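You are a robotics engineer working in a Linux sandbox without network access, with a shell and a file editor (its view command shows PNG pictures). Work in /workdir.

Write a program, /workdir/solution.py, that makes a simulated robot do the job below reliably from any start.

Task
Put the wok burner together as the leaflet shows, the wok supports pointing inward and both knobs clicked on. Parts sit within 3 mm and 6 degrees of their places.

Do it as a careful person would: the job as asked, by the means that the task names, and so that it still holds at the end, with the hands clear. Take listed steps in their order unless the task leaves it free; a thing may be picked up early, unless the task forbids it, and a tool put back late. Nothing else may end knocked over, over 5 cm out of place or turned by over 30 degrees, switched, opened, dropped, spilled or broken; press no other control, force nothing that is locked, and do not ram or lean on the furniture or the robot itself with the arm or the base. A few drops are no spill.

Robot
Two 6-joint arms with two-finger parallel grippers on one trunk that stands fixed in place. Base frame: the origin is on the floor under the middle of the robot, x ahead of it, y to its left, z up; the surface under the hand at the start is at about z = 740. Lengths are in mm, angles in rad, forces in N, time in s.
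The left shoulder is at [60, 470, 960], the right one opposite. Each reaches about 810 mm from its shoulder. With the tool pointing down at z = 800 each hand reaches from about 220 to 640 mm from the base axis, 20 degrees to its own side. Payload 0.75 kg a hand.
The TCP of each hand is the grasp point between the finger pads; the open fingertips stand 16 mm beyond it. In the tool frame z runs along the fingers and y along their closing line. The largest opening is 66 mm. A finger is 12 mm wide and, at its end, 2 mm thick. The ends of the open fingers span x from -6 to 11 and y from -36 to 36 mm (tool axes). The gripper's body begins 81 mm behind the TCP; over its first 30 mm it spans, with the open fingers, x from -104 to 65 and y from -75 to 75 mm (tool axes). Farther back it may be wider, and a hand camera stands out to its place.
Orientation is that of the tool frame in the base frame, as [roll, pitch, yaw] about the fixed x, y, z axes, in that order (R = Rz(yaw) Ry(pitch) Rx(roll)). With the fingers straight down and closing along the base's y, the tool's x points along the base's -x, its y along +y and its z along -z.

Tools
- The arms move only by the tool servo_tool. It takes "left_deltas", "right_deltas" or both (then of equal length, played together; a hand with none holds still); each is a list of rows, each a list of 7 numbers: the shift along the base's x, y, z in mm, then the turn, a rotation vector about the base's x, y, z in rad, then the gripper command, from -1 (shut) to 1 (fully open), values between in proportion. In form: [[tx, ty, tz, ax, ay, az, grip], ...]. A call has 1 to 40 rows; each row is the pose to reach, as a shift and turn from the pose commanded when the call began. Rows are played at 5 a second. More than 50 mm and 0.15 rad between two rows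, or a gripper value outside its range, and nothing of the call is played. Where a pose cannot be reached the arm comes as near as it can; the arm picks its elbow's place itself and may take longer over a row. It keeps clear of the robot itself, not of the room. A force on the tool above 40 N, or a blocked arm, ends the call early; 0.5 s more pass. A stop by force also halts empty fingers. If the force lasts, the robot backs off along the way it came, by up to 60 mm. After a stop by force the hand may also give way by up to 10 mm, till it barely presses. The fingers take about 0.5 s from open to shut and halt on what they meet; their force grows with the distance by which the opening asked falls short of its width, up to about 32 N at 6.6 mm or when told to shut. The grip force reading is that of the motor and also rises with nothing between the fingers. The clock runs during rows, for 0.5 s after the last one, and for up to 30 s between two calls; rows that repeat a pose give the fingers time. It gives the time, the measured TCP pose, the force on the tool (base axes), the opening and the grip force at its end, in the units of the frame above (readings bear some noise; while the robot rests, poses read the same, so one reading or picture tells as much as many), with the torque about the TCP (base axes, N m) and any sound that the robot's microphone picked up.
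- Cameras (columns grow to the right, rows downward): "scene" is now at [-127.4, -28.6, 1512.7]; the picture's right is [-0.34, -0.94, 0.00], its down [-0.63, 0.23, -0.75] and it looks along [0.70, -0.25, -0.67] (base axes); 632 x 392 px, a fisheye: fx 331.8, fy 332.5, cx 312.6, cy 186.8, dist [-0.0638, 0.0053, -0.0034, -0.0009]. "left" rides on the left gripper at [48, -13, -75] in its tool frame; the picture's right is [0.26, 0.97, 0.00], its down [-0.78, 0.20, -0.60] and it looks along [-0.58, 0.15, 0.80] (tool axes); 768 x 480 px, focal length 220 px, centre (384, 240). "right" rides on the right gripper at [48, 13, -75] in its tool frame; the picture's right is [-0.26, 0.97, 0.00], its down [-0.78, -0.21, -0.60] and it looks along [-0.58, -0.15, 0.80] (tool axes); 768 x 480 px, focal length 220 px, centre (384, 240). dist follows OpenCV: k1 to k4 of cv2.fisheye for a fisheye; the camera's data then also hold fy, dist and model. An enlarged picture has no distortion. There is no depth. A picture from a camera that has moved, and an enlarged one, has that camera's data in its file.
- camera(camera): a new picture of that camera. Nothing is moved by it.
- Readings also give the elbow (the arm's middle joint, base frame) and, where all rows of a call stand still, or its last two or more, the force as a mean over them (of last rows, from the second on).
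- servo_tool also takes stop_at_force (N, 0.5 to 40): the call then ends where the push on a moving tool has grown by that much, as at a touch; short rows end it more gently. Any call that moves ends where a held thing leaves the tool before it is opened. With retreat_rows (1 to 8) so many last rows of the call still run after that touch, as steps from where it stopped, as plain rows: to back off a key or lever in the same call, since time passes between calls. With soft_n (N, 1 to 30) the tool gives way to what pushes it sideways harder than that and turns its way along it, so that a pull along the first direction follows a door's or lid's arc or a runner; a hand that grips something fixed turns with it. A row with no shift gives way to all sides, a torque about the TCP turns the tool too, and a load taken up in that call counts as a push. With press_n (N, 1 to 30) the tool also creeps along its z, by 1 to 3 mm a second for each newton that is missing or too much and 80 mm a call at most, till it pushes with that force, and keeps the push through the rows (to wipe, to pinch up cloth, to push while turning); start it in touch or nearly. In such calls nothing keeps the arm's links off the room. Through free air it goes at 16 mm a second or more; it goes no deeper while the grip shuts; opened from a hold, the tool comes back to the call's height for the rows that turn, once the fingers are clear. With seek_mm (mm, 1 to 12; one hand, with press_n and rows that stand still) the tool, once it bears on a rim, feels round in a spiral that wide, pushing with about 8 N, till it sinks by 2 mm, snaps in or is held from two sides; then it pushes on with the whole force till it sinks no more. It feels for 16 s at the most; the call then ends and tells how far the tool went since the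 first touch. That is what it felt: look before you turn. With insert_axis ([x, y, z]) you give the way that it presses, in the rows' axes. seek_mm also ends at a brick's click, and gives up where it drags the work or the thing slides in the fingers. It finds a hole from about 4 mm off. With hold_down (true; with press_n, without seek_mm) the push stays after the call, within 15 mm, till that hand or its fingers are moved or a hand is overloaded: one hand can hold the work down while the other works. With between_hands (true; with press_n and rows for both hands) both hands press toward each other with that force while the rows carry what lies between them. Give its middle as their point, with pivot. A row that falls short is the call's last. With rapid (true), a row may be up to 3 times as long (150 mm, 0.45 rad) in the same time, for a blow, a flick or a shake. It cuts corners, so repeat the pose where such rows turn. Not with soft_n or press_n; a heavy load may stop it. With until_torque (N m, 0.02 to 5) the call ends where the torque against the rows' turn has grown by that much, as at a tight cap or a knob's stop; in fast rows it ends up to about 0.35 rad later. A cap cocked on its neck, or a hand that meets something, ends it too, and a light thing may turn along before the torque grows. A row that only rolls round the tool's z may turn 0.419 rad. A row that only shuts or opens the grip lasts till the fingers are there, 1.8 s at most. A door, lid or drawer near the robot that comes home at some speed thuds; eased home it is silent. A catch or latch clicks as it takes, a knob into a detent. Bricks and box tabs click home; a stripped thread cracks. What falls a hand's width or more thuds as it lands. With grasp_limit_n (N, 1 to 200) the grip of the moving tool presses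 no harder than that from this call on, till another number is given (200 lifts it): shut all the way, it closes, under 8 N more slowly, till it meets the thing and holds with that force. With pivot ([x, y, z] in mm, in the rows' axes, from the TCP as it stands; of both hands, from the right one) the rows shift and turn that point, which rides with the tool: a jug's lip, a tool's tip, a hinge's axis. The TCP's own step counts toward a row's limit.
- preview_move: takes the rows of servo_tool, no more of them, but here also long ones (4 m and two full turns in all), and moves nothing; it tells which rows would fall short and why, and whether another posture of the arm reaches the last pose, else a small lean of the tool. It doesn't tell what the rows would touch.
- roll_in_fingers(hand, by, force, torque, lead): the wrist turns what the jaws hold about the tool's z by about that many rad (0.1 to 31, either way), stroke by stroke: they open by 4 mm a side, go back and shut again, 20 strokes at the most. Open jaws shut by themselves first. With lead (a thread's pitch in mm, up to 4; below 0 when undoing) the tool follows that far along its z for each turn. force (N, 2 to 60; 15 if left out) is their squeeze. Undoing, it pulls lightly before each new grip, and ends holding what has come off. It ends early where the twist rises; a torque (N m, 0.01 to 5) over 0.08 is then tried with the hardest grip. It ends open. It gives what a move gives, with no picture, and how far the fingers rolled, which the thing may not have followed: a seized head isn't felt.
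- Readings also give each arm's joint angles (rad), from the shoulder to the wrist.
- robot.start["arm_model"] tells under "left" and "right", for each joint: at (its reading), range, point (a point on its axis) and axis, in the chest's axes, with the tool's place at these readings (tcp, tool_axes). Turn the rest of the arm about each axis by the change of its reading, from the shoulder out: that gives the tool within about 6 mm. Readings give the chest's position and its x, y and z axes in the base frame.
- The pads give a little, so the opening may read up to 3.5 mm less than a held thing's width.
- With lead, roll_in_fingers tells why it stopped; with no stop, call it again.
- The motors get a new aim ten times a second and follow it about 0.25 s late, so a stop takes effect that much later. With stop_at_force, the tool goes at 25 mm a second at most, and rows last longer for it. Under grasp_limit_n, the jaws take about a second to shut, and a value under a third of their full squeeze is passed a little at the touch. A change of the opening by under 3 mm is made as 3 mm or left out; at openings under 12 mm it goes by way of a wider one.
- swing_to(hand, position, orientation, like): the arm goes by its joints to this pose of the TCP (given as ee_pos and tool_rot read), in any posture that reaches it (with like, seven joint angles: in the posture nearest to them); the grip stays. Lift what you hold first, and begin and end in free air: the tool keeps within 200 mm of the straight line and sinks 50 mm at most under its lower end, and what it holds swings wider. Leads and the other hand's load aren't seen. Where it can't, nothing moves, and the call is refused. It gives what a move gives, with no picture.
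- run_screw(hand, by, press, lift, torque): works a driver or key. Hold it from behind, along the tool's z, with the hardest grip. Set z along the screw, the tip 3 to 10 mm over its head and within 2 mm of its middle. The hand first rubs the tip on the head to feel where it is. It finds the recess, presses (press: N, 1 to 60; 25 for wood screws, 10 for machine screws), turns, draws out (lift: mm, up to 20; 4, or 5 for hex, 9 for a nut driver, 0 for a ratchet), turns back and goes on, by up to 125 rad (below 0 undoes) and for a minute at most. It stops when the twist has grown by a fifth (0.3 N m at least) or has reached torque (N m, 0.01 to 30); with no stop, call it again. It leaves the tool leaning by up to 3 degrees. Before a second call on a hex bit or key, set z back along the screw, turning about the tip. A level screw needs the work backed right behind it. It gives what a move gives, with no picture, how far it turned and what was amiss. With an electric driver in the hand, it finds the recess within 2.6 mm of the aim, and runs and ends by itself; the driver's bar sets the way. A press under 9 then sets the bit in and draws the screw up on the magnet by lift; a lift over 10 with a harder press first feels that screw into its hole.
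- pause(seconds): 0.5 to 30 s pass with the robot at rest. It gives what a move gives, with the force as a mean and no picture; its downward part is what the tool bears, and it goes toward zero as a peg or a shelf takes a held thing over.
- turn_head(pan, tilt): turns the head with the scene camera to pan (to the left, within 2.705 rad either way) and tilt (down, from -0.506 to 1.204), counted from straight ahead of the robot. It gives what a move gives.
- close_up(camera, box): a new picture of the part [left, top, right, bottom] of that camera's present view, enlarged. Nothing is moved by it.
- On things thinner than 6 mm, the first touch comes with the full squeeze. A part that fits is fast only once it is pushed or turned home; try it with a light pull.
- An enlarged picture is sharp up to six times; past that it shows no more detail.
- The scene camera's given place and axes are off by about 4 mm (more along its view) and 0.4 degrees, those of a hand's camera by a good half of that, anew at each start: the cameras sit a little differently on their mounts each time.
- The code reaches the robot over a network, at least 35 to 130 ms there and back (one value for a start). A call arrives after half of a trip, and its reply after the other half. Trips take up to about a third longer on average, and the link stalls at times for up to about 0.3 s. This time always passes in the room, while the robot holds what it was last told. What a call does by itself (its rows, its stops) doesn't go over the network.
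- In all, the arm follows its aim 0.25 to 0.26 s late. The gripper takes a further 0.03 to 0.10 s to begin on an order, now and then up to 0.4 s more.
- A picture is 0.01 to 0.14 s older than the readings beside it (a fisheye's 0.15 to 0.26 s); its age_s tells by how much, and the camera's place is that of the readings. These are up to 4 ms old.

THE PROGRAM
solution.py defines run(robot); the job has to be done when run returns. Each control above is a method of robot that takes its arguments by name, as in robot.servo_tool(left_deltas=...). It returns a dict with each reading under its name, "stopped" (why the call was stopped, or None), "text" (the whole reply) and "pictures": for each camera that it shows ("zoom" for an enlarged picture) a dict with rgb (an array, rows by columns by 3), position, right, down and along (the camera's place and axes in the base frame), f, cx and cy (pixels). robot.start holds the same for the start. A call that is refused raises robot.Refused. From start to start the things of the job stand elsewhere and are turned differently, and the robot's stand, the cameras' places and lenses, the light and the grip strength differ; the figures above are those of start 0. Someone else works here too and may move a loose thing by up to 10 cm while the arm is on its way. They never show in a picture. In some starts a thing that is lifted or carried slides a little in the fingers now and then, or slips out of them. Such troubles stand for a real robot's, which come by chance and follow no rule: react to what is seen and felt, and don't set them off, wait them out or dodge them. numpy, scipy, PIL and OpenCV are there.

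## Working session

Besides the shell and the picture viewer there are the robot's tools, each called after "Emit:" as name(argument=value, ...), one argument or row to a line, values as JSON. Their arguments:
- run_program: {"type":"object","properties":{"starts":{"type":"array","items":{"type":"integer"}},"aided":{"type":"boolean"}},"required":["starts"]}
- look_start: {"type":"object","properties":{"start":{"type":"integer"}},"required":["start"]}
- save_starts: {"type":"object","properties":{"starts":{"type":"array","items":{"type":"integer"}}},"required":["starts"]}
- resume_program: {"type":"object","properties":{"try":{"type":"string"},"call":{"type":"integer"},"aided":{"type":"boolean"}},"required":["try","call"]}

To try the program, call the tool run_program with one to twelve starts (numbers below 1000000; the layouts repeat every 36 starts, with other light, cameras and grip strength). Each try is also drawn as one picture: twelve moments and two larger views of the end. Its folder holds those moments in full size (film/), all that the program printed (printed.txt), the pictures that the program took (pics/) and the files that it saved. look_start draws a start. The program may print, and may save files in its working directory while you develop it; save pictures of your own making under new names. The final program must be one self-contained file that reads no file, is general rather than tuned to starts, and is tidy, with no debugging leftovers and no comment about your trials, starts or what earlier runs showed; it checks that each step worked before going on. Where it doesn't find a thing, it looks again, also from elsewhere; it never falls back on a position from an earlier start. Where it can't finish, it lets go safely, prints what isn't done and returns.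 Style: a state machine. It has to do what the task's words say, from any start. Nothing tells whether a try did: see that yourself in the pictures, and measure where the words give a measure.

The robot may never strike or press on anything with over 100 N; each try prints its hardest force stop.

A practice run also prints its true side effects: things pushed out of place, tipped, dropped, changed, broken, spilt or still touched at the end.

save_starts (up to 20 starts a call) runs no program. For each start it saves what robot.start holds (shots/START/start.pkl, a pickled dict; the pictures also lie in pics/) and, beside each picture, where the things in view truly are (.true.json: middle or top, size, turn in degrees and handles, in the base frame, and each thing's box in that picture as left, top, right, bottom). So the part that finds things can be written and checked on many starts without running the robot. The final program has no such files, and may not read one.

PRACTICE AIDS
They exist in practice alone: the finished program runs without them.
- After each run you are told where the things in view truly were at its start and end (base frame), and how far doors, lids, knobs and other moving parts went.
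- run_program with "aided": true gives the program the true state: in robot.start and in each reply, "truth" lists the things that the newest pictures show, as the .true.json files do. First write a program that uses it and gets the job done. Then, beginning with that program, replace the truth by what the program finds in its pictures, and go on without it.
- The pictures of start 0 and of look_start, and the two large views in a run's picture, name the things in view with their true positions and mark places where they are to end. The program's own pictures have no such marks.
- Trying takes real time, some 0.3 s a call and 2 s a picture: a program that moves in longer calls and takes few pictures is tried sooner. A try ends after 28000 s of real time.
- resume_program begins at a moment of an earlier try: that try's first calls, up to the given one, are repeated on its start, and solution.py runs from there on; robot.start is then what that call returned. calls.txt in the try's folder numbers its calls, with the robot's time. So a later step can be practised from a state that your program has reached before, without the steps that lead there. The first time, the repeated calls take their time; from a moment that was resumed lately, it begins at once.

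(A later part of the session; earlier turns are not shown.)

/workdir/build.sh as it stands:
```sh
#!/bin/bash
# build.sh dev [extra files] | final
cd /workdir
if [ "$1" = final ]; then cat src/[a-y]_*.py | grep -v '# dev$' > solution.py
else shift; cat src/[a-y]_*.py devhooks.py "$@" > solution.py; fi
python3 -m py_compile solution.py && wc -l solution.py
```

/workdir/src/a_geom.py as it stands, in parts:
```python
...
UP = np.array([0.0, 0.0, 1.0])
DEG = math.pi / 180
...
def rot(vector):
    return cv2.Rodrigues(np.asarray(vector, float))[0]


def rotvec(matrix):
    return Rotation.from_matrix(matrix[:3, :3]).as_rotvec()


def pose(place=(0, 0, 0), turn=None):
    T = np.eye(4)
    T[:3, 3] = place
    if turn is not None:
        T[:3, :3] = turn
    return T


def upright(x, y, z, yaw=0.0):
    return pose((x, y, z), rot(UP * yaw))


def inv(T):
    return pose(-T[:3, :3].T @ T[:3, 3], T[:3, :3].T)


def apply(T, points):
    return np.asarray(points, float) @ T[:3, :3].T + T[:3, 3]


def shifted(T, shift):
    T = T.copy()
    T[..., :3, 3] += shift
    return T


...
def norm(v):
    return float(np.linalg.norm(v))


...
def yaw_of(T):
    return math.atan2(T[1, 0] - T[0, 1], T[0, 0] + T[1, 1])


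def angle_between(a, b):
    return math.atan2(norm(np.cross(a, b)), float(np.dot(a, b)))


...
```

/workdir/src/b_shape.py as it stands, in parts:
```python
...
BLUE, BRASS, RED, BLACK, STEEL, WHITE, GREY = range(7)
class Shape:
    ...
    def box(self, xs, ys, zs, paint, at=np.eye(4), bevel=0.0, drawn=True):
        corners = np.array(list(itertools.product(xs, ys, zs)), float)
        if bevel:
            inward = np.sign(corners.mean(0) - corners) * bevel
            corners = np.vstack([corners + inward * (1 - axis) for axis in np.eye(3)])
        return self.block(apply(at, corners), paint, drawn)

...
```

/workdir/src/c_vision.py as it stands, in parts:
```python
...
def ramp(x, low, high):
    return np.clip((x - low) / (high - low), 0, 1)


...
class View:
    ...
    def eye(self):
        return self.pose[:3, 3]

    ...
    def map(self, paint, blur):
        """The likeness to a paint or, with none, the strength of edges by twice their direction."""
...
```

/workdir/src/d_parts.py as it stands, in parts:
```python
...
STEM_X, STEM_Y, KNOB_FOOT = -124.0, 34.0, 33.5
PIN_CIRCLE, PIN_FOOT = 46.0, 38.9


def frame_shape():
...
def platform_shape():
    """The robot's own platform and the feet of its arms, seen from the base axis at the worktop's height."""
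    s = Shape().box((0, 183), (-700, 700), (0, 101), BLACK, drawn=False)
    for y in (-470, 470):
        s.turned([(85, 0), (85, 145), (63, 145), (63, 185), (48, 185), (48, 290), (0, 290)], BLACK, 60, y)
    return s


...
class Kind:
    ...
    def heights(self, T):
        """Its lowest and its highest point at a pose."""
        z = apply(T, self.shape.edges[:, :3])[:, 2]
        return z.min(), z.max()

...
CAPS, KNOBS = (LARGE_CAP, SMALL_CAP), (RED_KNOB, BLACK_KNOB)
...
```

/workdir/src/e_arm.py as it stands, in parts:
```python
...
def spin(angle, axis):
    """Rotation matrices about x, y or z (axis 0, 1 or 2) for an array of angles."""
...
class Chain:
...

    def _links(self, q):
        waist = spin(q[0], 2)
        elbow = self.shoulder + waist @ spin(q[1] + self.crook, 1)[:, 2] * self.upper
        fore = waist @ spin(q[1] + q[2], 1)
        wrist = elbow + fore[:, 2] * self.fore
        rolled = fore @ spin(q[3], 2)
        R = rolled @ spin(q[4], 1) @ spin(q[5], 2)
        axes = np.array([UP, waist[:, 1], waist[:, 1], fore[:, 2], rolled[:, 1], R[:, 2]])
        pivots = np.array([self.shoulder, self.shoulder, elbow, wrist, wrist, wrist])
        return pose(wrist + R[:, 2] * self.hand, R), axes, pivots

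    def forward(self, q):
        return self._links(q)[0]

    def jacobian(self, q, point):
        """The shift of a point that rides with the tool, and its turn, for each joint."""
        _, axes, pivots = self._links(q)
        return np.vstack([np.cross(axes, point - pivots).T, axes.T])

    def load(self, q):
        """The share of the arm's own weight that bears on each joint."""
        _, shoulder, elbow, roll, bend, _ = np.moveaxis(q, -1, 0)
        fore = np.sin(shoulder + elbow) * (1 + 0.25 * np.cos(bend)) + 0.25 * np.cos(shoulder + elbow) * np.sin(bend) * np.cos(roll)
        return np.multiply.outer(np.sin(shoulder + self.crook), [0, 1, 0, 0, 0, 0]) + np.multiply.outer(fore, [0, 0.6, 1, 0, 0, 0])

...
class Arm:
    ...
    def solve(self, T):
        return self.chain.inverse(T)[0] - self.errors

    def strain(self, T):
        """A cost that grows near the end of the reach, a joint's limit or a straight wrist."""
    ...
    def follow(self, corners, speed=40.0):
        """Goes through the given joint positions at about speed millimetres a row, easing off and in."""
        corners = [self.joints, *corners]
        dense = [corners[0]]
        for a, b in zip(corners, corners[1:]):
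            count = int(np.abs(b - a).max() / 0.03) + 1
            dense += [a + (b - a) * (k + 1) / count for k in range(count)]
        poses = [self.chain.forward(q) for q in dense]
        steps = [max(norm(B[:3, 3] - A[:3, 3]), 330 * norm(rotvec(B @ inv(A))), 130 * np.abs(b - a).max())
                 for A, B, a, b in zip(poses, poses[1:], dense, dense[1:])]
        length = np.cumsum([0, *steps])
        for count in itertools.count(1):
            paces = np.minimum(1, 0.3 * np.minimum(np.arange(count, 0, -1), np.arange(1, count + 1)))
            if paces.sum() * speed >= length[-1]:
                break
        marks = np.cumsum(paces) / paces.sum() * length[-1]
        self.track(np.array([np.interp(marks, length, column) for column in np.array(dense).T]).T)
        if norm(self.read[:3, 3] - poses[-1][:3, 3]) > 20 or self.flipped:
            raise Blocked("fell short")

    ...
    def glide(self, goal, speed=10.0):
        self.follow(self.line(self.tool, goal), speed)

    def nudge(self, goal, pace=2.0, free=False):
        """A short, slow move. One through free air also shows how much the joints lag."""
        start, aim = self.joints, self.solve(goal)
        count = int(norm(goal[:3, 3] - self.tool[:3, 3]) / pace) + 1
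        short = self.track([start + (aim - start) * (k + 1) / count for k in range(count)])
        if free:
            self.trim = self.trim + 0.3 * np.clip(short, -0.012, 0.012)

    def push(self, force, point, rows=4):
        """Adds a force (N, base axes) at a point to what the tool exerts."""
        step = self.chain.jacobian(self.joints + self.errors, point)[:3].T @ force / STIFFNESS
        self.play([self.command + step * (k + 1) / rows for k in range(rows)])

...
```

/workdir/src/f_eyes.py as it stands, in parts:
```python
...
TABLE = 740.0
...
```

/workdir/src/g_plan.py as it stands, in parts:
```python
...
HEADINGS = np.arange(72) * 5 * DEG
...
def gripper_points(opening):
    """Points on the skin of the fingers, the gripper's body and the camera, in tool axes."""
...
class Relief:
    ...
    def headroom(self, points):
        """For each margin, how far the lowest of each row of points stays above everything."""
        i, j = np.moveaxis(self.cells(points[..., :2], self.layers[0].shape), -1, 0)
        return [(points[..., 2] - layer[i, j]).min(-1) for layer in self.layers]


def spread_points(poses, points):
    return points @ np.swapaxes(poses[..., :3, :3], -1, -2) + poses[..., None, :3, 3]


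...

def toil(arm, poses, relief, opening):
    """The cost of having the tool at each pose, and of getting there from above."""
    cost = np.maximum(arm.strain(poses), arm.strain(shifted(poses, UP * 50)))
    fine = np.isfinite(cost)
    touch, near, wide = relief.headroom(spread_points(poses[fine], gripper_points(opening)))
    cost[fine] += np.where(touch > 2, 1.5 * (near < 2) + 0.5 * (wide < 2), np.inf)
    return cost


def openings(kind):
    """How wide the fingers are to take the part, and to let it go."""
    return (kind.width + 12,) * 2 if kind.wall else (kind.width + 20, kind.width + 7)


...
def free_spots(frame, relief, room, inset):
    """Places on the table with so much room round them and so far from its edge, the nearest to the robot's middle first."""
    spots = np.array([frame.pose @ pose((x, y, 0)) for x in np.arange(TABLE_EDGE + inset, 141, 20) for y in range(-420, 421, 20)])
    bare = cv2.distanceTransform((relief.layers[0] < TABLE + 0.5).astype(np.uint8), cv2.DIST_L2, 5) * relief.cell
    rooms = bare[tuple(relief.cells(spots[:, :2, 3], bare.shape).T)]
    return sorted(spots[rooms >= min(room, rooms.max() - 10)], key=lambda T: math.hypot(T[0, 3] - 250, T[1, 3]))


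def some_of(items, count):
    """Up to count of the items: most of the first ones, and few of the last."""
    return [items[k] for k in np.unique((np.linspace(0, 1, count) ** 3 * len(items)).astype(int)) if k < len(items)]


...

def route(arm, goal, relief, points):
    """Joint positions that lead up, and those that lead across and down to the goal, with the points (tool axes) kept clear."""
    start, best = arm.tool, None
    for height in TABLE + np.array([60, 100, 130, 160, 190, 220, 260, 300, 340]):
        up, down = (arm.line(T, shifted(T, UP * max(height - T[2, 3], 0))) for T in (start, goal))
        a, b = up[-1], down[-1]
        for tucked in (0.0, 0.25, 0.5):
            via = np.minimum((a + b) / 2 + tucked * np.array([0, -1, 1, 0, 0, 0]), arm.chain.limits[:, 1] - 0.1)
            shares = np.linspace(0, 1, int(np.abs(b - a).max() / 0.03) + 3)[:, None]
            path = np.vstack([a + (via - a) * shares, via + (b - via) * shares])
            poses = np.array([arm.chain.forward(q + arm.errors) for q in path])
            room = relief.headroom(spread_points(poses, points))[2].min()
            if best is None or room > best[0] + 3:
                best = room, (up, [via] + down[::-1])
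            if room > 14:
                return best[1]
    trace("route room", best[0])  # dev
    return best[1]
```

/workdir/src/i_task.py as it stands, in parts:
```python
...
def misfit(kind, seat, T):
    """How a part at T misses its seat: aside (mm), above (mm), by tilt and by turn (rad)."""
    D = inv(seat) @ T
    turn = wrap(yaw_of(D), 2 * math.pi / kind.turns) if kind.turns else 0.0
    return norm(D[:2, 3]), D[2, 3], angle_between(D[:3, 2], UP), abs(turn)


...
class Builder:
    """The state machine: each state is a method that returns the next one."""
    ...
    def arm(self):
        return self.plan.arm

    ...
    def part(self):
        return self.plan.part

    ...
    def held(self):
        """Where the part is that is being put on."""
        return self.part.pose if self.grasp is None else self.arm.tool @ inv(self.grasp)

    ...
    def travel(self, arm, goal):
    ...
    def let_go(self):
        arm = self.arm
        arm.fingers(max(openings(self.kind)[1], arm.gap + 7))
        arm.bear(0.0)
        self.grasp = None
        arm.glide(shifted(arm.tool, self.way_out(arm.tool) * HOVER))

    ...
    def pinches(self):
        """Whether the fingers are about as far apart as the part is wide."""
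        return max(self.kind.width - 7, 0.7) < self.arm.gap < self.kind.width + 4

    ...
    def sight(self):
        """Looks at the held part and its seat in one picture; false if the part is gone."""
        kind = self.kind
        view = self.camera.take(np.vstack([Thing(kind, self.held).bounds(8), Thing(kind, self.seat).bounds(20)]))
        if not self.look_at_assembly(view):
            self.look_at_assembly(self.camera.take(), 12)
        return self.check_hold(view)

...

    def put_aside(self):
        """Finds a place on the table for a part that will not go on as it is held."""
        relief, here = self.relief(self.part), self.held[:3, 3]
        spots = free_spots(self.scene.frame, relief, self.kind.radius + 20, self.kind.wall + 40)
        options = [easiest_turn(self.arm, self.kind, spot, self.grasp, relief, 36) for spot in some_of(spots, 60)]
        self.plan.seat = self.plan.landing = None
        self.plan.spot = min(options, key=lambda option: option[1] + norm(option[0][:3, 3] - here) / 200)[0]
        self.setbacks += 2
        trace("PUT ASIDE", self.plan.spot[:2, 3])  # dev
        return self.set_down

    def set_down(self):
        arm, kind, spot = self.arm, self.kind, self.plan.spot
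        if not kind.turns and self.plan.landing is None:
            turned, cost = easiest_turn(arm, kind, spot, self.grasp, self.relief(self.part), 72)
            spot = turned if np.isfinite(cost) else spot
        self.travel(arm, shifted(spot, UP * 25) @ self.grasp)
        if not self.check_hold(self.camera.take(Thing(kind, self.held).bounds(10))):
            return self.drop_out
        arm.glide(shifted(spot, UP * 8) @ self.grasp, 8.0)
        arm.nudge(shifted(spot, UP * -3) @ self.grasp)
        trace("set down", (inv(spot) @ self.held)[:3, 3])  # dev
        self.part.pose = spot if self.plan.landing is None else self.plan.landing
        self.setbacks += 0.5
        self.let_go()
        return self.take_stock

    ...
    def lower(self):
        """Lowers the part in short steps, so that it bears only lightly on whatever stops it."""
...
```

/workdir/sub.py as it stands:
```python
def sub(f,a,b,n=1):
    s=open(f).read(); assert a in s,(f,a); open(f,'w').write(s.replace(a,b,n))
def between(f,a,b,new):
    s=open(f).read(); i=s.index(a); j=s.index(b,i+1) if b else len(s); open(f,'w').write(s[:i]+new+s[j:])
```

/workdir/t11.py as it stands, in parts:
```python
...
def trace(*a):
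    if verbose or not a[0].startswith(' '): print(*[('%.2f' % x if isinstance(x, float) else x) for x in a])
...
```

```bash
cd /workdir && cat > ed.py <<'EOF'
from sub import *
sub('src/a_geom.py','''def pose(place=(0, 0, 0), turn=None):
    T = np.eye(4)
    T[:3, 3] = place
    if turn is not None:
        T[:3, :3] = turn
    return T
''','''def pose(place=(0, 0, 0), turn=np.eye(3)):
    """A rigid motion, or one for each of many turns."""
    T = np.zeros(np.shape(turn)[:-2] + (4, 4))
    T[..., :3, :3], T[..., :3, 3], T[..., 3, 3] = turn, place, 1
    return T
''')
between('src/e_arm.py','    def _links(self, q):','    def load(self, q):','''    def _links(self, q):
        q = np.moveaxis(q, -1, 0)
        waist = spin(q[0], 2)
        elbow = self.shoulder + (waist @ spin(q[1] + self.crook, 1))[..., 2] * self.upper
        fore = waist @ spin(q[1] + q[2], 1)
        wrist = elbow + fore[..., 2] * self.fore
        rolled = fore @ spin(q[3], 2)
        R = rolled @ spin(q[4], 1) @ spin(q[5], 2)
        axes = UP, waist[..., 1], waist[..., 1], fore[..., 2], rolled[..., 1], R[..., 2]
        return pose(wrist + R[..., 2] * self.hand, R), axes, (self.shoulder, self.shoulder, elbow, wrist, wrist, wrist)

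    def forward(self, q):
        return self._links(q)[0]

    def jacobian(self, q, point):
        """The shift of a point that rides with the tool, and its turn, for each joint."""
        axes, pivots = map(np.array, self._links(q)[1:])
        return np.vstack([np.cross(axes, point - pivots).T, axes.T])

''')
sub('src/d_parts.py','''PIN_CIRCLE, PIN_FOOT = 46.0, 38.9
''','''PIN_CIRCLE, PIN_FOOT = 46.0, 38.9
PLATFORM_FRONT, PLATFORM_TOP = 183.0, 101.0
''')
sub('src/d_parts.py','box((0, 183), (-700, 700), (0, 101), BLACK','box((0, PLATFORM_FRONT), (-700, 700), (0, PLATFORM_TOP), BLACK')
between('src/g_plan.py','def toil(arm','def openings','''def platform_cost(arm, poses, points):
    """The robot keeps clear of its platform by where it reads its gripper to be, and bearing down takes that lower."""
    x, _, z = np.moveaxis(spread_points(arm.chain.forward(arm.solve(poses)), points[points[:, 2] < -60]), -1, 0)
    gap = np.hypot(np.maximum(x - PLATFORM_FRONT, 0), np.maximum(z - 10 - TABLE - PLATFORM_TOP, 0)).min(-1)
    return np.where(gap > 4, 6 * ramp(gap, 22, 8) ** 2, np.inf)


def toil(arm, poses, relief, opening):
    """The cost of having the tool at each pose, and of getting there from above."""
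    cost, points = np.maximum(arm.strain(poses), arm.strain(shifted(poses, UP * 50))), gripper_points(opening)
    fine = np.isfinite(cost)
    touch, near, wide = relief.headroom(spread_points(poses[fine], points))
    cost[fine] += np.where(touch > 2, 1.5 * (near < 2) + 0.5 * (wide < 2), np.inf)
    close = np.isfinite(cost) & (poses[..., 0, 3] < PLATFORM_FRONT + 250)
    cost[close] += platform_cost(arm, poses[close], points)
    return cost


''')
sub('src/g_plan.py','''def route(arm''','''def unloading_spot(arm, kind, grasp, meant, spots, relief):
    """The best pose on the table for a part that is held unlike it was meant: upright, or so near that it rights itself."""
    here, opening, options = (arm.tool @ inv(grasp))[:3, 3], openings(kind)[1], []
    for share in (0.0, 0.5, 1.0):
        tilted = pose(turn=rot(rotvec(meant @ inv(grasp)) * share))
        foot, tips = kind.heights(tilted)[0], apply(tilted @ grasp, gripper_points(opening))[:, 2].min() - 3
        places = np.array(spots)[:, None] @ pose(turn=spin(HEADINGS[::2], 2)) @ shifted(tilted, -UP * min(foot, tips))
        costs = toil(arm, places @ grasp, relief, opening) + np.linalg.norm(places[..., :3, 3] - here, axis=-1) / 200
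        costs += (angle_between(tilted[:3, 2], UP) / (8 * DEG)) ** 2 + max(foot - tips, 0) / 2
        options.append((costs.min(), places[np.unravel_index(costs.argmin(), costs.shape)]))
    return min(options, key=lambda option: option[0])


def route(arm''')
sub('src/g_plan.py','''            poses = np.array([arm.chain.forward(q + arm.errors) for q in path])
            room = relief.headroom(spread_points(poses, points))[2].min()''','''            room = relief.headroom(spread_points(arm.chain.forward(path + arm.errors), points))[2].min()''')
sub('src/e_arm.py','poses = [self.chain.forward(q) for q in dense]','poses = self.chain.forward(np.array(dense))')
between('src/i_task.py','    def put_aside(self):','    def set_down(self):','''    def put_aside(self):
        """Finds a place on the table for a part that will not go on as it is held."""
        kind, relief = self.kind, self.relief(self.part)
        spots = some_of(free_spots(self.scene.frame, relief, kind.radius + 20, kind.wall + 40), 80)
        meant = self.plan.grasp if self.part.stands else self.grasp
        cost, spot = unloading_spot(self.arm, kind, self.grasp, meant, spots, relief)
        trace("PUT ASIDE", cost, spot[:3, 3], spot[2, :3])  # dev
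        if np.isinf(cost):
            return self.bring_back
        self.plan.seat, self.plan.spot, self.plan.landing = None, spot, upright(*spot[:2, 3], TABLE, yaw_of(spot))
        self.setbacks += 2
        return self.set_down

    def bring_back(self):
        """Takes the part back to where it came from."""
        self.travel(self.arm, shifted(self.part.pose @ self.plan.grasp, UP * 30))
        self.arm.glide(shifted(self.arm.tool, -UP * (self.kind.heights(self.held)[0] - TABLE)), 6.0)
        self.let_go()
        self.setbacks += 2
        return self.take_stock

''')
EOF
python3 ed.py && cat dev.py | head -30 && time python3 t13.py 17 1 5 13 16 4
```

```text
import glob, pickle, json, time, sys
for f in sorted(glob.glob('/workdir/src/[a-y]_*.py')): exec(compile(open(f).read(),f,'exec'))
from mont import mont
np.set_printoptions(precision=2,suppress=True,linewidth=200)
def loadpic(f):
    d=json.load(open(f.replace('.png','.json'))); d['rgb']=cv2.imread(f)[:,:,::-1].copy(); return d
def guess_white(rgb):
    a=rgb[::4,::4].reshape(-1,3).astype(float)+1
    m=(a[:,2]/a[:,0]>0.6)&(a[:,2]/a[:,0]<1.15)&(a.sum(1)>180)
    return np.median(a[m],0)
def mkview(p): 
    v=View(p,guess_white(p['rgb'][:p['rgb'].shape[0]//2])); v.rgb=p['rgb']; return v
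def draw(view,bodies,screens=(),k=1,creases=True,crop=None,reach=None):
    im=np.clip(view.image*170,0,255).astype(np.uint8)[:,:,::-1].copy()
    o=np.zeros(2)
    if crop is not None: im=im[crop[1]:crop[3],crop[0]:crop[2]]; o=np.array(crop[:2])
    im=cv2.resize(im,None,fx=k,fy=k,interpolation=cv2.INTER_CUBIC)
    c=Contour(view,bodies,screens,creases)
    ok=np.ones(len(c.points))
    if reach: c.search(reach); ok=agreement(c.offsets,c.merits,np.zeros(len(ok)),1.5)[1]
    for p,r,w in zip(c.pixels,c.rims,ok):
        q=((p-o+0.5)*k-0.5)*16
        cv2.circle(im,(int(q[0]),int(q[1])),12,((0,255,0) if r else (255,255,0)) if w>0.3 else (255,0,255),-1,cv2.LINE_AA,4)
    return im
def loadlog(run):
    L=pickle.load(open(f'/workdir/runs/{run}/log.pkl','rb'))
    for l in L:
        if 'pic' in l: l['pic']['rgb']=cv2.imdecode(l['pic']['rgb'],1)
    return L
NAMES={'enamel drip pan':PAN,'burner head':HEAD,'small flame cap':SMALL_CAP,'large flame cap':LARGE_CAP,'wind ring':RING,'wok support':SUPPORT,'red valve knob':RED_KNOB,'black valve knob':BLACK_KNOB}
17 [ 406. -145.] 16 supp/l5:4.3@453,324m1.19>306,55(10s) knob/l10:2.7@260,320m0.76>286,55(9s)
1 [ 406. -145.] 16 supp/l5:4.1@395,265m1.10>286,55(9s)
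5 [406. -95.] 16 head/l5:3.8@279,147m1.21>266,45(5s) supp/l5:4.2@503,290m1.35>286,45(9s)
13 [556. -95.] 16 head/l10:4.9@480,120m1.70>376,25(4s) ring/l55:13.2@649,122m1.76 supp/l5:4.0@443,333m1.15>376,25(11s) supp/r45:15.4@736,-532m1.74>416,-235(5s) supp/r50:8.0@416,-235m1.25
16 [506. -95.] 16 head/l10:3.9@394,150m1.42>326,5(4s) ring/l10:2.3@578,155m1.73>358,105(6s) supp/l40:8.3@748,299m1.79>366,25(8s)
4 [406. -45.] 16 
real	3m43.809s
user	3m44.867s
sys	0m2.198s
```

```bash
cd /workdir && cat > exp5.py <<'EOF'
# knob insertion experiment
STEPS = KNOBS
_lower = Builder.lower; _n = collections.Counter()
def lower(self):
    arm, kind, seat = self.arm, self.kind, self.seat
    _n[kind] += 1
    if _n[kind] > 14:
        return _lower(self)
    out = []; g0 = self.grasp
    def note():
        p = (inv(seat) @ self.held)[:3, 3]
        out.append('%.1f,%.1f,%.1f' % tuple(p)); return p[2] < 8.5
    mode = 'AB'[_n[kind] % 2]
    if mode == 'A':
        for aim in (7, 5.5, 3):
            arm.nudge(seat @ pose(UP * aim) @ self.grasp)
            if note(): break
    else:
        arm.nudge(seat @ pose(UP * 11) @ self.grasp); note()
        for k in range(4):
            arm.push(-UP * 1.8, self.held[:3, 3], 3)
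            if note(): break
    self.sight()
    aside, height, tilt, _ = misfit(kind, self.seat, self.held)
    trace("TRIAL", mode, *out, "| seen", (inv(seat) @ self.held)[:3, 3], "tilt %.1f" % (tilt / DEG), "swung %.1f" % (angle_between(g0[2, :3], self.grasp[2, :3]) / DEG), "F %.0f" % arm.force[2], arm.heard.count('snap'))
    arm.glide(shifted(arm.tool, UP * (kind.entry + 12 - height)), 4.0)
    return self.line_up if self.pinches() else self.drop_out
Builder.lower = lower
EOF
./build.sh dev exp5.py
```

```text
2121 solution.py
```

Emit:
run_program(
  starts=[17,37,45,48],
)

```text
start 17: the program ran to its end; ended at 459 s after 391 calls; force stops 0; side effects: none; picture: runs/023_start17/film.png
truly, at the start (base frame, mm): enamel drip pan middle [483.0, -382.0, 749.0], turned -90.0 degrees; burner head middle [280.0, 92.0, 767.0], turned -94.0 degrees; small flame cap middle [291.0, -4.0, 752.0], turned -87.0 degrees; small flame cap middle [356.0, -618.0, 752.0], turned -124.0 degrees; small flame cap middle [351.0, -551.0, 752.0], turned -69.0 degrees; small flame cap middle [432.0, -495.0, 752.0], turned 56.0 degrees; small flame cap middle [501.0, -538.0, 752.0], turned 106.0 degrees; small flame cap middle [355.0, -317.0, 752.0], turned -69.0 degrees; large flame cap middle [209.0, -250.0, 752.0], turned -141.0 degrees; wind ring middle [474.0, 108.0, 770.0], turned 90.0 degrees; wok support middle [232.0, -503.0, 757.0], turned 128.0 degrees; wok support middle [334.0, -414.0, 757.0], turned -90.0 degrees; wok support middle [666.0, 267.0, 757.0], turned 137.0 degrees; wok support middle [477.0, 321.0, 757.0], turned 173.0 degrees; red valve knob middle [278.0, 230.0, 751.0], turned 139.0 degrees; black valve knob middle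 [260.0, 320.0, 751.0], turned 36.0 degrees
truly, at the end (base frame, mm): enamel drip pan middle [483.0, -382.0, 749.0], turned -90.0 degrees; burner head middle [280.0, 92.0, 767.0], turned -94.0 degrees; small flame cap middle [291.0, -4.0, 752.0], turned -87.0 degrees; small flame cap middle [356.0, -618.0, 752.0], turned -124.0 degrees; small flame cap middle [351.0, -551.0, 752.0], turned -69.0 degrees; small flame cap middle [432.0, -495.0, 752.0], turned 56.0 degrees; small flame cap middle [501.0, -538.0, 752.0], turned 106.0 degrees; small flame cap middle [355.0, -317.0, 752.0], turned -69.0 degrees; large flame cap middle [209.0, -250.0, 752.0], turned -141.0 degrees; wind ring middle [474.0, 108.0, 770.0], turned 90.0 degrees; wok support middle [232.0, -503.0, 757.0], turned 128.0 degrees; wok support middle [334.0, -414.0, 757.0], turned -90.0 degrees; wok support middle [666.0, 267.0, 757.0], turned 137.0 degrees; wok support middle [477.0, 321.0, 757.0], turned 173.0 degrees; red valve knob middle [282.0, -111.0, 782.0], turned -146.0 degrees; black valve knob middle [282.0, -179.0, 782.0], turned -11.0 degrees

start 37: the program ran to its end; ended at 470 s after 396 calls; force stops 0; side effects: none; picture: runs/023_start37/film.png
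truly, at the start (base frame, mm): enamel drip pan middle [569.0, -539.0, 749.0], turned 122.0 degrees; burner head middle [270.0, 51.0, 767.0], turned -80.0 degrees; small flame cap middle [233.0, -201.0, 752.0], turned -164.0 degrees; small flame cap middle [477.0, -319.0, 752.0], turned -128.0 degrees; small flame cap middle [394.0, -366.0, 752.0], turned 9.0 degrees; small flame cap middle [323.0, -452.0, 752.0], turned -103.0 degrees; small flame cap middle [227.0, -292.0, 752.0], turned 174.0 degrees; small flame cap middle [260.0, -457.0, 752.0], turned -176.0 degrees; large flame cap middle [311.0, -558.0, 752.0], turned -63.0 degrees; wind ring middle [478.0, 110.0, 770.0], turned 89.0 degrees; wok support middle [254.0, -529.0, 757.0], turned 88.0 degrees; wok support middle [302.0, -624.0, 757.0], turned -169.0 degrees; wok support middle [371.0, 261.0, 757.0], turned 9.0 degrees; wok support middle [599.0, 274.0, 757.0], turned 86.0 degrees; red valve knob middle [455.0, 314.0, 751.0], turned -139.0 degrees; black valve knob middle [224.0, -105.0, 751.0], turned -171.0 degrees
truly, at the end (base frame, mm): enamel drip pan middle [569.0, -539.0, 749.0], turned 122.0 degrees; burner head middle [270.0, 51.0, 767.0], turned -80.0 degrees; small flame cap middle [233.0, -201.0, 752.0], turned -164.0 degrees; small flame cap middle [477.0, -319.0, 752.0], turned -128.0 degrees; small flame cap middle [394.0, -366.0, 752.0], turned 9.0 degrees; small flame cap middle [323.0, -452.0, 752.0], turned -103.0 degrees; small flame cap middle [227.0, -292.0, 752.0], turned 174.0 degrees; small flame cap middle [260.0, -457.0, 752.0], turned -176.0 degrees; large flame cap middle [311.0, -558.0, 752.0], turned -63.0 degrees; wind ring middle [478.0, 110.0, 770.0],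 turned 89.0 degrees; wok support middle [254.0, -529.0, 757.0], turned 88.0 degrees; wok support middle [302.0, -624.0, 757.0], turned -169.0 degrees; wok support middle [371.0, 261.0, 757.0], turned 9.0 degrees; wok support middle [599.0, 274.0, 757.0], turned 86.0 degrees; red valve knob middle [282.0, -108.0, 782.0], turned -164.0 degrees; black valve knob middle [281.0, -176.0, 782.0], turned 61.0 degrees

start 45: the program ran to its end; ended at 381 s after 339 calls; force stops 0; side effects: none; picture: runs/023_start45/film.png
truly, at the start (base frame, mm): enamel drip pan middle [632.0, -242.0, 749.0], turned -100.0 degrees; burner head middle [391.0, 204.0, 767.0], turned -80.0 degrees; small flame cap middle [507.0, -362.0, 752.0], turned 5.0 degrees; small flame cap middle [447.0, -231.0, 752.0], turned 71.0 degrees; small flame cap middle [331.0, -212.0, 752.0], turned -146.0 degrees; small flame cap middle [317.0, -88.0, 752.0], turned 90.0 degrees; small flame cap middle [322.0, 86.0, 752.0], turned -176.0 degrees; small flame cap middle [394.0, -234.0, 752.0], turned -111.0 degrees; large flame cap middle [390.0, -322.0, 752.0], turned -52.0 degrees; wind ring middle [586.0, 263.0, 770.0], turned -86.0 degrees; wok support middle [473.0, -418.0, 757.0], turned 15.0 degrees; wok support middle [620.0, -426.0, 757.0], turned -118.0 degrees; wok support middle [577.0, 486.0, 757.0], turned 94.0 degrees; wok support middle [369.0, 330.0, 757.0], turned -3.0 degrees; red valve knob middle [410.0, 484.0, 751.0], turned 140.0 degrees; black valve knob middle [496.0, 404.0, 751.0], turned 114.0 degrees
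truly, at the end (base frame, mm): enamel drip pan middle [632.0, -242.0, 749.0], turned -100.0 degrees; burner head middle [391.0, 204.0, 767.0], turned -80.0 degrees; small flame cap middle [507.0, -362.0, 752.0], turned 5.0 degrees; small flame cap middle [447.0, -231.0, 752.0], turned 71.0 degrees; small flame cap middle [331.0, -212.0, 752.0], turned -146.0 degrees; small flame cap middle [317.0, -88.0, 752.0], turned 90.0 degrees; small flame cap middle [322.0, 86.0, 752.0], turned -176.0 degrees; small flame cap middle [394.0, -234.0, 752.0], turned -111.0 degrees; large flame cap middle [390.0, -322.0, 752.0], turned -52.0 degrees; wind ring middle [586.0, 263.0, 770.0], turned -86.0 degrees; wok support middle [473.0, -418.0, 757.0], turned 15.0 degrees; wok support middle [620.0, -426.0, 757.0], turned -118.0 degrees; wok support middle [577.0, 486.0, 757.0], turned 94.0 degrees; wok support middle [369.0, 330.0, 757.0], turned -3.0 degrees; red valve knob middle [382.0, 40.0, 782.0], turned 86.0 degrees; black valve knob middle [382.0, -28.0, 782.0], turned 35.0 degrees

start 48: the program ran to its end; ended at 461 s after 395 calls; force stops 0; side effects: none; picture: runs/023_start48/film.png
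truly, at the start (base frame, mm): enamel drip pan middle [524.0, -265.0, 749.0], turned 2.0 degrees; burner head middle [326.0, 238.0, 767.0], turned -90.0 degrees; small flame cap middle [341.0, -277.0, 752.0], turned -74.0 degrees; small flame cap middle [408.0, -278.0, 752.0], turned -157.0 degrees; small flame cap middle [488.0, -412.0, 752.0], turned -138.0 degrees; small flame cap middle [393.0, -194.0, 752.0], turned 118.0 degrees; small flame cap middle [504.0, -465.0, 752.0], turned -10.0 degrees; small flame cap middle [406.0, -350.0, 752.0], turned -101.0 degrees; large flame cap middle [306.0, -194.0, 752.0], turned 108.0 degrees; wind ring middle [536.0, 256.0, 770.0], turned 4.0 degrees; wok support middle [384.0, -453.0, 757.0], turned 167.0 degrees; wok support middle [607.0, -431.0, 757.0], turned 10.0 degrees; wok support middle [511.0, 424.0, 757.0], turned 57.0 degrees; wok support middle [755.0, 395.0, 757.0], turned 176.0 degrees; red valve knob middle [415.0, 477.0, 751.0], turned -77.0 degrees; black valve knob middle [305.0, 396.0, 751.0], turned 142.0 degrees
truly, at the end (base frame, mm): enamel drip pan middle [524.0, -265.0, 749.0], turned 2.0 degrees; burner head middle [326.0, 238.0, 767.0], turned -90.0 degrees; small flame cap middle [341.0, -277.0, 752.0], turned -74.0 degrees; small flame cap middle [408.0, -278.0, 752.0], turned -157.0 degrees; small flame cap middle [488.0, -412.0, 752.0], turned -138.0 degrees; small flame cap middle [393.0, -194.0, 752.0], turned 118.0 degrees; small flame cap middle [504.0, -465.0, 752.0], turned -10.0 degrees; small flame cap middle [406.0, -350.0, 752.0], turned -101.0 degrees; large flame cap middle [306.0, -194.0, 752.0], turned 108.0 degrees; wind ring middle [536.0, 256.0, 770.0], turned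 4.0 degrees; wok support middle [384.0, -453.0, 757.0], turned 167.0 degrees; wok support middle [607.0, -431.0, 757.0], turned 10.0 degrees; wok support middle [511.0, 424.0, 757.0], turned 57.0 degrees; wok support middle [755.0, 395.0, 757.0], turned 176.0 degrees; red valve knob middle [331.0, 44.0, 782.0], turned -167.0 degrees; black valve knob middle [330.0, -23.0, 782.0], turned -34.0 degrees
```

```bash
cd /workdir && for r in runs/023_*; do echo $r; grep -E "TRIAL|^==|ASIDE|BLOCK|DROP" $r/trace.txt | sed -E 's/ +/ /g; s/TRIAL //' | cut -c1-170; done
```

```text
runs/023_start17
== red knob left [286.9 229.3] seat 0 spot None lean 20.00 cost 1.81
B -0.2,0.4,12.0 0.6,-0.1,7.8 | seen [0.4 0.1 8.2] tilt 0.2 swung 0.2 F 5 0
A 0.9,-0.4,6.9 | seen [0.5 0. 6.8] tilt 0.4 swung 0.3 F 3 0
B -0.6,-1.3,12.3 -0.2,-0.9,11.5 1.2,-0.2,5.0 | seen [0.6 0.1 5.3] tilt 0.9 swung 1.2 F 5 0
A -1.6,-2.4,11.5 -1.3,-1.8,10.9 -0.5,-1.2,3.8 | seen [-0.3 -0.5 3.6] tilt 0.7 swung 1.0 F 4 0
B -0.8,-0.4,12.9 0.7,-0.5,8.6 1.1,-0.1,6.5 | seen [ 0.4 -0. 7.2] tilt 1.9 swung 2.0 F 6 0
A -0.3,-0.4,11.2 -0.5,-0.8,11.1 -1.8,-2.1,10.7 | seen [-1.8 -1.6 10.1] tilt 1.6 swung 1.0 F 9 0
B -0.3,0.2,12.5 -0.7,-0.5,11.6 0.9,0.0,3.8 | seen [0.5 0.2 4.7] tilt 0.9 swung 0.7 F 7 0
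A -0.9,-0.2,12.0 -1.5,-1.8,11.1 -0.1,-1.2,5.4 | seen [-0.1 -0.6 4.8] tilt 1.2 swung 1.3 F 4 0
B 0.5,0.1,10.9 0.4,-0.3,8.1 | seen [ 0.2 -0.2 8.6] tilt 0.1 swung 0.1 F 5 0
A -1.6,-0.5,11.9 -1.6,-0.7,11.8 -2.0,-1.4,10.9 | seen [-1.7 -0.7 11.4] tilt 2.5 swung 3.2 F 12 0
B 1.3,-1.7,11.4 0.6,-0.9,10.9 0.5,-0.7,10.9 0.4,-0.7,10.7 0.5,-0.5,10.5 | seen [ 0.5 -0.5 11.2] tilt 1.1 swung 0.9 F 16 0
A 0.9,-0.4,8.0 | seen [ 0.4 -0.1 8.4] tilt 0.2 swung 0.1 F 3 0
B -0.3,0.2,11.9 0.4,-0.6,7.4 | seen [ 0.4 -0.1 7.6] tilt 0.3 swung 0.3 F 5 0
A 0.7,-0.6,7.1 | seen [ 0.3 -0. 7.4] tilt 0.1 swung 0.1 F 4 0
== black knob left [268.9 318.3] seat None spot [354.8 15.3] lean 10.00 cost 2.90
== black knob right [354.8 15.3] seat 0 spot None lean 5.00 cost 0.12
B 0.2,-0.6,10.7 0.7,-0.9,8.9 0.5,-0.8,7.3 | seen [ 0.6 -0.2 7.8] tilt 0.7 swung 0.2 F 6 0
A -0.0,-0.9,7.8 | seen [-0. -0.1 8. ] tilt 0.6 swung 0.4 F 6 0
B 0.3,-1.2,10.4 0.7,-1.1,8.8 0.8,-1.2,8.6 0.6,-1.2,6.5 | seen [ 0.7 -0.4 7.2] tilt 0.8 swung 0.4 F 6 0
A -0.8,0.6,12.0 -0.9,0.5,11.7 -0.9,0.8,10.7 | seen [-1.2 1.1 11.7] tilt 0.3 swung 0.5 F 26 0
B -0.5,-0.5,11.3 0.2,-0.6,9.7 0.1,-1.0,9.0 0.3,-0.9,8.3 | seen [ 0.1 -0. 8.8] tilt 0.4 swung 0.3 F 6 0
A -0.4,-0.1,11.7 0.1,-0.3,5.9 | seen [0. 0.2 6.1] tilt 0.4 swung 0.4 F 6 0
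B -0.1,-0.6,11.0 0.4,-1.4,9.3 0.2,-1.2,8.1 | seen [ 0.2 -0.5 8.3] tilt 0.5 swung 0.4 F 5 0
A -0.2,0.5,12.1 -0.3,0.5,12.0 -1.1,0.4,11.1 | seen [-0.9 1.5 11.5] tilt 0.3 swung 0.4 F 31 0
B 0.2,1.2,11.5 -0.1,1.0,11.0 0.0,0.6,10.5 0.5,-0.2,7.5 | seen [0.2 0.1 8.5] tilt 2.2 swung 2.2 F 7 0
PUT ASIDE 2.16 [386.9 -4.7 742.7] [ 0.1 -0. 1. ]
== black knob right [386.9 -4.7] seat 0 spot None lean 5.00 cost 0.12
A 0.3,-0.1,11.3 0.1,0.1,11.1 -0.2,-0.5,1.7 | seen [0.8 0.2 2.3] tilt 1.7 swung 1.4 F 5 0
B -0.3,-1.1,10.2 -0.3,-0.8,8.0 | seen [ 0.7 -0.1 8. ] tilt 0.6 swung 0.5 F 6 0
A -0.1,0.8,12.2 -0.3,0.8,12.0 -0.2,1.1,11.7 | seen [ 0.2 1.8 12. ] tilt 1.1 swung 0.8 F 28 0
B -0.2,0.0,11.1 -0.4,-0.6,9.0 -0.6,-0.9,8.0 | seen [0.3 0.2 7.8] tilt 0.2 swung 0.3 F 5 0
A -0.3,0.2,11.4 -0.4,0.2,11.2 -0.7,0.3,10.9 | seen [-0.1 1.3 11.2] tilt 0.6 swung 0.4 F 26 0
runs/023_start37
== red knob left [452.9 315.6] seat 0 spot None lean 20.00 cost 1.38
B 0.2,-0.5,12.5 0.2,-0.4,9.7 0.2,-0.4,5.9 | seen [-0.3 0.6 4.9] tilt 0.8 swung 0.9 F 6 0
A 0.4,-1.7,12.4 0.4,-0.7,6.4 | seen [-0.1 0.7 5.8] tilt 0.5 swung 0.2 F 4 0
B 0.1,0.4,13.6 0.9,-0.5,12.5 0.6,-0.5,7.9 | seen [-0.3 0.8 7.4] tilt 1.1 swung 1.2 F 5 0
A 0.2,-1.2,9.4 0.3,-1.0,7.0 | seen [-0.1 0.1 6.7] tilt 0.1 swung 0.1 F 4 0
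B 0.2,-1.0,12.3 0.2,-0.8,7.7 | seen [-0.3 0.8 7.6] tilt 0.4 swung 0.2 F 3 0
A 0.6,-1.3,10.1 0.7,-1.4,8.7 0.6,-1.2,4.9 | seen [-0.2 0.8 4.7] tilt 0.1 swung 0.1 F 2 0
B 1.1,-1.9,12.4 1.1,-2.7,12.1 0.2,-1.3,6.8 | seen [-0.5 0.5 6.6] tilt 1.9 swung 1.6 F 5 0
A 0.4,-0.7,8.6 0.4,-0.5,7.3 | seen [-0.5 0.5 6.7] tilt 0.4 swung 0.5 F 4 0
B 0.1,-0.8,12.3 -0.1,-1.1,9.0 -0.0,-0.7,6.1 | seen [-0.5 0.5 5.3] tilt 0.4 swung 0.6 F 6 0
A -0.1,-0.9,8.1 | seen [-0.5 0.5 6.8] tilt 0.3 swung 0.4 F 4 0
B 0.1,-0.1,12.9 0.0,-0.6,9.3 -0.2,-0.3,5.5 | seen [-0.5 0.6 4.8] tilt 0.2 swung 0.4 F 6 0
A 0.4,-0.6,9.0 0.6,-0.5,6.7 | seen [-0.1 0.6 6.1] tilt 0.3 swung 0.3 F 3 0
B 1.2,-1.5,12.8 0.5,-0.6,7.9 | seen [-0.2 0.8 7.1] tilt 0.2 swung 0.3 F 3 0
A 0.1,-0.5,8.0 | seen [-0.3 0.7 7.1] tilt 0.4 swung 0.1 F 4 0
== black knob right [ 221.6 -104.6] seat 0 spot None lean 20.00 cost 2.39
B -0.8,0.3,12.6 -1.3,0.4,10.3 -1.3,0.3,9.4 -1.0,0.3,8.7 -1.0,0.1,7.3 | seen [-0.2 -0.5 7.1] tilt 0.9 swung 1.2 F 8 0
A -1.4,0.5,7.9 | seen [-0.4 -0.4 7.5] tilt 0.2 swung 0.2 F 6 0
B -0.8,2.3,13.5 -1.3,2.0,12.9 -1.1,0.5,9.4 -0.9,0.5,8.0 | seen [-0.1 -0.3 7.8] tilt 0.1 swung 0.3 F 5 0
A -1.1,0.3,10.7 -0.6,0.7,6.7 | seen [ 0. -0.2 6.8] tilt 1.3 swung 1.1 F 5 0
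B -1.3,4.5,14.8 -1.3,4.6,14.7 -1.2,4.6,14.6 -1.2,4.7,14.5 -1.2,4.7,14.4 | seen [-0.3 3.7 14.3] tilt 0.8 swung 0.5 F 22 0
A -1.1,0.5,8.4 | seen [-0.1 -0.3 8. ] tilt 0.2 swung 0.1 F 7 0
B -1.4,2.5,13.5 -1.6,2.3,13.3 -1.1,0.3,8.8 -1.1,0.5,7.9 | seen [ 0.1 -0.3 7.8] tilt 0.1 swung 0.1 F 5 0
A -0.9,5.3,14.8 -1.1,5.6,14.3 -1.4,5.6,14.0 | seen [-0.6 4.5 14.3] tilt 1.1 swung 0.7 F 24 0
B -0.7,0.8,12.6 -0.9,0.8,12.4 -0.7,0.8,12.2 0.2,0.5,11.7 2.1,-0.2,8.1 | seen [-1.1 -0.4 9.3] tilt 15.7 swung 16.0 F 12 0
A -1.4,1.0,8.8 -1.2,0.3,6.1 | seen [-0.1 -0.4 6.1] tilt 0.0 swung 0.1 F 5 0
B -0.4,-0.3,12.9 -1.0,0.1,11.9 -1.5,0.0,10.1 -1.5,0.2,7.7 | seen [-0.3 -0.7 7.9] tilt 0.3 swung 0.1 F 7 0
A -0.7,1.5,12.5 -1.1,0.3,6.8 | seen [-0.1 -0.5 6.6] tilt 0.4 swung 0.1 F 6 0
B -0.7,0.6,12.6 -1.2,0.8,10.5 -1.3,0.3,8.3 | seen [-0.1 -0.5 8.2] tilt 0.1 swung 0.0 F 3 0
A -0.1,0.7,8.1 | seen [-0.1 -0.2 7.9] tilt 1.2 swung 1.1 F 5 0
PUT ASIDE 0.70 [ 276.1 -303.4 740.2] [ 0. -0. 1.]
== black knob right [ 276.1 -303.4] seat 0 spot None lean 5.00 cost 0.43
runs/023_start45
== red knob left [394.9 481. ] seat 0 spot None lean 0.00 cost 0.15
B 1.4,-0.1,13.3 1.3,0.1,13.3 1.3,-0.0,13.1 1.4,0.1,13.0 1.8,0.3,12.7 | seen [ 1.1 0.5 12.8] tilt 1.7 swung 1.7 F 19 0
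A -0.5,0.1,7.3 | seen [-0.7 0. 7.7] tilt 0.3 swung 0.2 F 4 0
B 0.6,0.1,12.8 0.6,0.2,12.8 0.5,0.2,12.7 -1.4,0.0,1.9 | seen [-1.1 -0.1 1.8] tilt 0.3 swung 0.3 F 6 0
A 0.1,0.3,7.3 | seen [-0.6 -0.2 6.9] tilt 0.1 swung 0.3 F 3 0
B -0.1,0.7,11.0 -0.8,0.3,8.8 -0.6,0.4,7.4 | seen [-0.9 0.3 7.6] tilt 0.2 swung 0.1 F 6 0
A 0.5,-0.8,13.2 0.6,-0.6,13.1 0.7,-0.4,13.0 | seen [ 0.2 -0.4 13.1] tilt 0.3 swung 0.2 F 16 0
B -0.6,0.1,12.0 -0.7,0.2,9.5 -0.6,-0.1,7.7 | seen [-0.9 0.1 7.8] tilt 0.1 swung 0.1 F 6 0
A 0.7,0.6,12.7 0.8,0.5,12.5 1.2,0.7,11.8 | seen [ 0.9 0.6 12. ] tilt 0.3 swung 0.2 F 16 0
B 1.2,0.8,12.6 1.7,0.9,12.4 1.6,0.8,12.4 1.7,0.7,12.3 1.7,0.7,12.2 | seen [ 1.2 1. 12.1] tilt 0.4 swung 0.6 F 19 0
A 5.6,-0.3,13.7 5.6,-0.2,13.6 5.7,-0.2,13.7 | seen [ 5.3 0.1 14.3] tilt 1.2 swung 0.3 F 16 0
B 0.8,-0.0,11.7 0.3,-0.0,7.4 | seen [-0.1 0.2 7.5] tilt 0.3 swung 0.2 F 4 0
A 0.1,-0.0,7.5 | seen [-0.2 0.3 7.6] tilt 0.4 swung 0.3 F 4 0
B 0.9,-0.1,11.9 0.8,0.1,11.4 0.7,0.2,11.3 -0.8,0.3,3.5 | seen [-0.4 0.3 4.7] tilt 0.3 swung 0.4 F 9 0
A 0.2,-0.1,8.2 | seen [-0.3 0.3 7.9] tilt 0.4 swung 0.2 F 5 0
== black knob left [481.6 402.1] seat 0 spot None lean 10.00 cost 0.12
B 3.3,-0.3,14.0 3.4,-0.2,13.9 2.5,0.0,13.1 2.6,0.1,12.9 2.5,0.2,12.8 | seen [ 2.2 -0.1 12.1] tilt 0.6 swung 0.4 F 20 0
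A 1.2,-0.3,7.8 | seen [1. 0.2 7.3] tilt 0.3 swung 0.3 F 4 0
B 0.5,-0.2,11.7 0.5,-0.0,7.9 | seen [0.2 0.2 7.7] tilt 0.3 swung 0.2 F 5 0
A 0.6,0.2,8.1 | seen [0.1 0.3 8.2] tilt 0.4 swung 0.2 F 5 0
B 0.1,-0.8,12.6 0.8,-0.2,9.6 0.4,-0.0,8.1 | seen [0.1 0.2 7.5] tilt 0.4 swung 0.2 F 5 0
A 0.2,0.4,6.2 | seen [-0.2 0.4 6. ] tilt 0.0 swung 0.2 F 4 0
B 0.5,-0.2,9.4 0.6,-0.0,8.2 | seen [0.1 0.2 7.9] tilt 0.4 swung 0.1 F 3 0
A 1.0,0.0,6.9 | seen [0.5 0.4 6.7] tilt 0.1 swung 0.2 F 2 0
B 0.8,0.7,11.2 1.2,0.6,9.6 0.7,0.1,6.5 | seen [-0.1 0.2 6.4] tilt 0.1 swung 0.2 F 4 0
A 1.3,1.1,11.8 1.5,1.1,11.7 1.4,1.0,11.6 | seen [ 1. 0.9 11.6] tilt 0.6 swung 0.2 F 15 0
B 1.1,-0.0,12.3 0.3,-0.1,8.6 0.1,-0.3,7.5 | seen [0. 0.3 7.3] tilt 0.6 swung 0.3 F 7 0
A 1.8,1.1,12.0 1.8,1.1,11.9 1.8,1.0,11.8 | seen [ 1.2 0.7 11.8] tilt 0.9 swung 0.6 F 12 0
B -0.1,0.5,12.0 0.2,-0.1,9.0 0.3,0.1,7.5 | seen [-0.1 0.2 7.2] tilt 0.4 swung 0.2 F 6 0
A 0.6,-0.3,7.7 | seen [0.4 0.1 7.5] tilt 0.3 swung 0.2 F 5 0
runs/023_start48
== red knob left [417.8 472.3] seat 0 spot None lean 0.00 cost 0.16
B -0.7,-0.4,10.3 -0.6,-0.3,7.0 | seen [-0.7 0.3 7.2] tilt 0.1 swung 0.1 F 4 0
A 0.6,-0.0,12.4 0.6,-0.1,12.2 1.2,-0.2,12.1 | seen [ 0.5 0.2 12.1] tilt 0.8 swung 0.8 F 16 0
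B 1.1,0.2,12.5 0.9,-0.1,12.0 -0.5,-0.3,7.1 | seen [-0.4 0.5 7.2] tilt 0.2 swung 0.3 F 6 0
A 2.1,-0.3,13.0 2.2,0.1,11.7 1.9,0.3,11.4 | seen [ 1.7 0.6 11.3] tilt 1.3 swung 1.1 F 9 0
B 0.5,0.2,12.2 0.4,0.5,9.2 0.5,0.6,8.7 0.5,0.6,8.5 | seen [0.5 0.5 8.4] tilt 0.8 swung 0.3 F 13 0
A 0.4,0.1,8.9 0.5,0.0,8.8 0.6,0.0,8.7 | seen [0.5 0.4 8.4] tilt 0.4 swung 0.2 F 13 0
B 1.3,-0.2,11.4 0.4,-0.2,8.6 0.4,-0.2,8.4 | seen [0.5 0.5 8.3] tilt 0.5 swung 0.2 F 10 0
A 1.8,-0.0,11.6 1.6,-0.2,11.3 0.9,-0.3,8.7 | seen [0.6 0.5 8.3] tilt 0.7 swung 0.4 F 13 0
B 1.4,0.5,10.8 0.7,0.3,9.2 0.7,0.2,9.1 0.7,0.2,9.0 0.9,0.2,8.8 | seen [0.6 0.5 8.5] tilt 0.4 swung 0.1 F 19 0
A 2.0,-0.1,12.0 2.1,-0.0,11.9 2.3,0.5,11.1 | seen [ 2. 0.7 11.1] tilt 0.3 swung 0.9 F 16 0
B 0.7,0.3,10.6 0.9,0.1,8.6 0.7,-0.0,8.6 0.8,0.0,8.5 0.7,0.0,8.4 | seen [0.9 0.5 8.2] tilt 0.4 swung 0.1 F 13 0
A 1.0,-0.0,9.1 1.0,-0.0,8.7 1.1,-0.0,8.6 | seen [0.9 0.6 8.3] tilt 0.4 swung 0.2 F 14 0
B 0.1,0.7,12.7 0.5,0.3,9.2 0.4,0.4,8.0 | seen [0.9 0.7 8. ] tilt 0.4 swung 0.1 F 10 0
A 0.8,0.3,8.6 0.9,0.2,8.5 | seen [0.8 0.7 8.2] tilt 0.3 swung 0.2 F 11 0
PUT ASIDE 2.35 [291.9 85.4 742.9] [-0.2 0. 1. ]
== red knob left [291.9 85.4] seat 0 spot None lean 5.00 cost 0.03
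== black knob left [308.4 392.2] seat 0 spot None lean 10.00 cost 0.90
B 0.5,-0.0,11.6 0.5,-0.0,9.8 0.6,-0.0,6.6 | seen [ 0.1 -0.5 6.5] tilt 0.7 swung 0.5 F 5 0
A 0.4,0.7,8.7 0.1,0.7,7.1 | seen [-0.4 -0.4 7.5] tilt 0.5 swung 0.6 F 4 0
B 0.3,0.2,11.7 0.9,0.3,7.3 | seen [-0. -0.5 7.7] tilt 0.3 swung 0.4 F 5 0
A 0.8,0.5,5.8 | seen [-0.1 -0.4 5.7] tilt 0.9 swung 0.8 F 5 0
B 0.4,0.3,11.2 0.8,0.0,8.4 | seen [ 0.1 -0.4 9.2] tilt 0.4 swung 0.6 F 5 0
A 0.9,0.6,8.3 | seen [ 0. -0.2 8.3] tilt 0.1 swung 0.2 F 5 0
B 0.9,0.5,8.8 0.6,0.6,7.6 | seen [-0.1 -0.2 7.6] tilt 0.6 swung 0.7 F 5 0
A -0.3,1.4,12.7 -0.5,1.6,12.4 -0.9,2.4,11.6 | seen [-1.3 2. 11.2] tilt 1.2 swung 0.5 F 15 0
B 0.3,0.9,12.3 0.5,1.1,9.5 0.6,0.7,6.5 | seen [-0.3 0.6 5.9] tilt 0.8 swung 0.5 F 7 0
A 0.2,1.0,9.0 -0.1,0.8,5.9 | seen [-0.5 0.6 5.7] tilt 0.5 swung 0.4 F 3 0
B -0.0,-0.2,13.0 -0.2,1.0,9.3 -0.1,0.9,7.3 | seen [-0.6 0.8 7.2] tilt 0.7 swung 0.6 F 5 0
A -0.2,1.2,9.6 -0.3,1.4,7.5 | seen [-1. 0.5 7.6] tilt 0.5 swung 0.5 F 5 0
B 0.9,1.3,12.2 0.1,1.6,10.9 0.0,1.1,7.2 | seen [-0.9 0.7 7.3] tilt 0.9 swung 0.6 F 5 0
A -0.6,1.2,7.5 | seen [-1.1 0.8 7.5] tilt 0.5 swung 0.4 F 4 0
```

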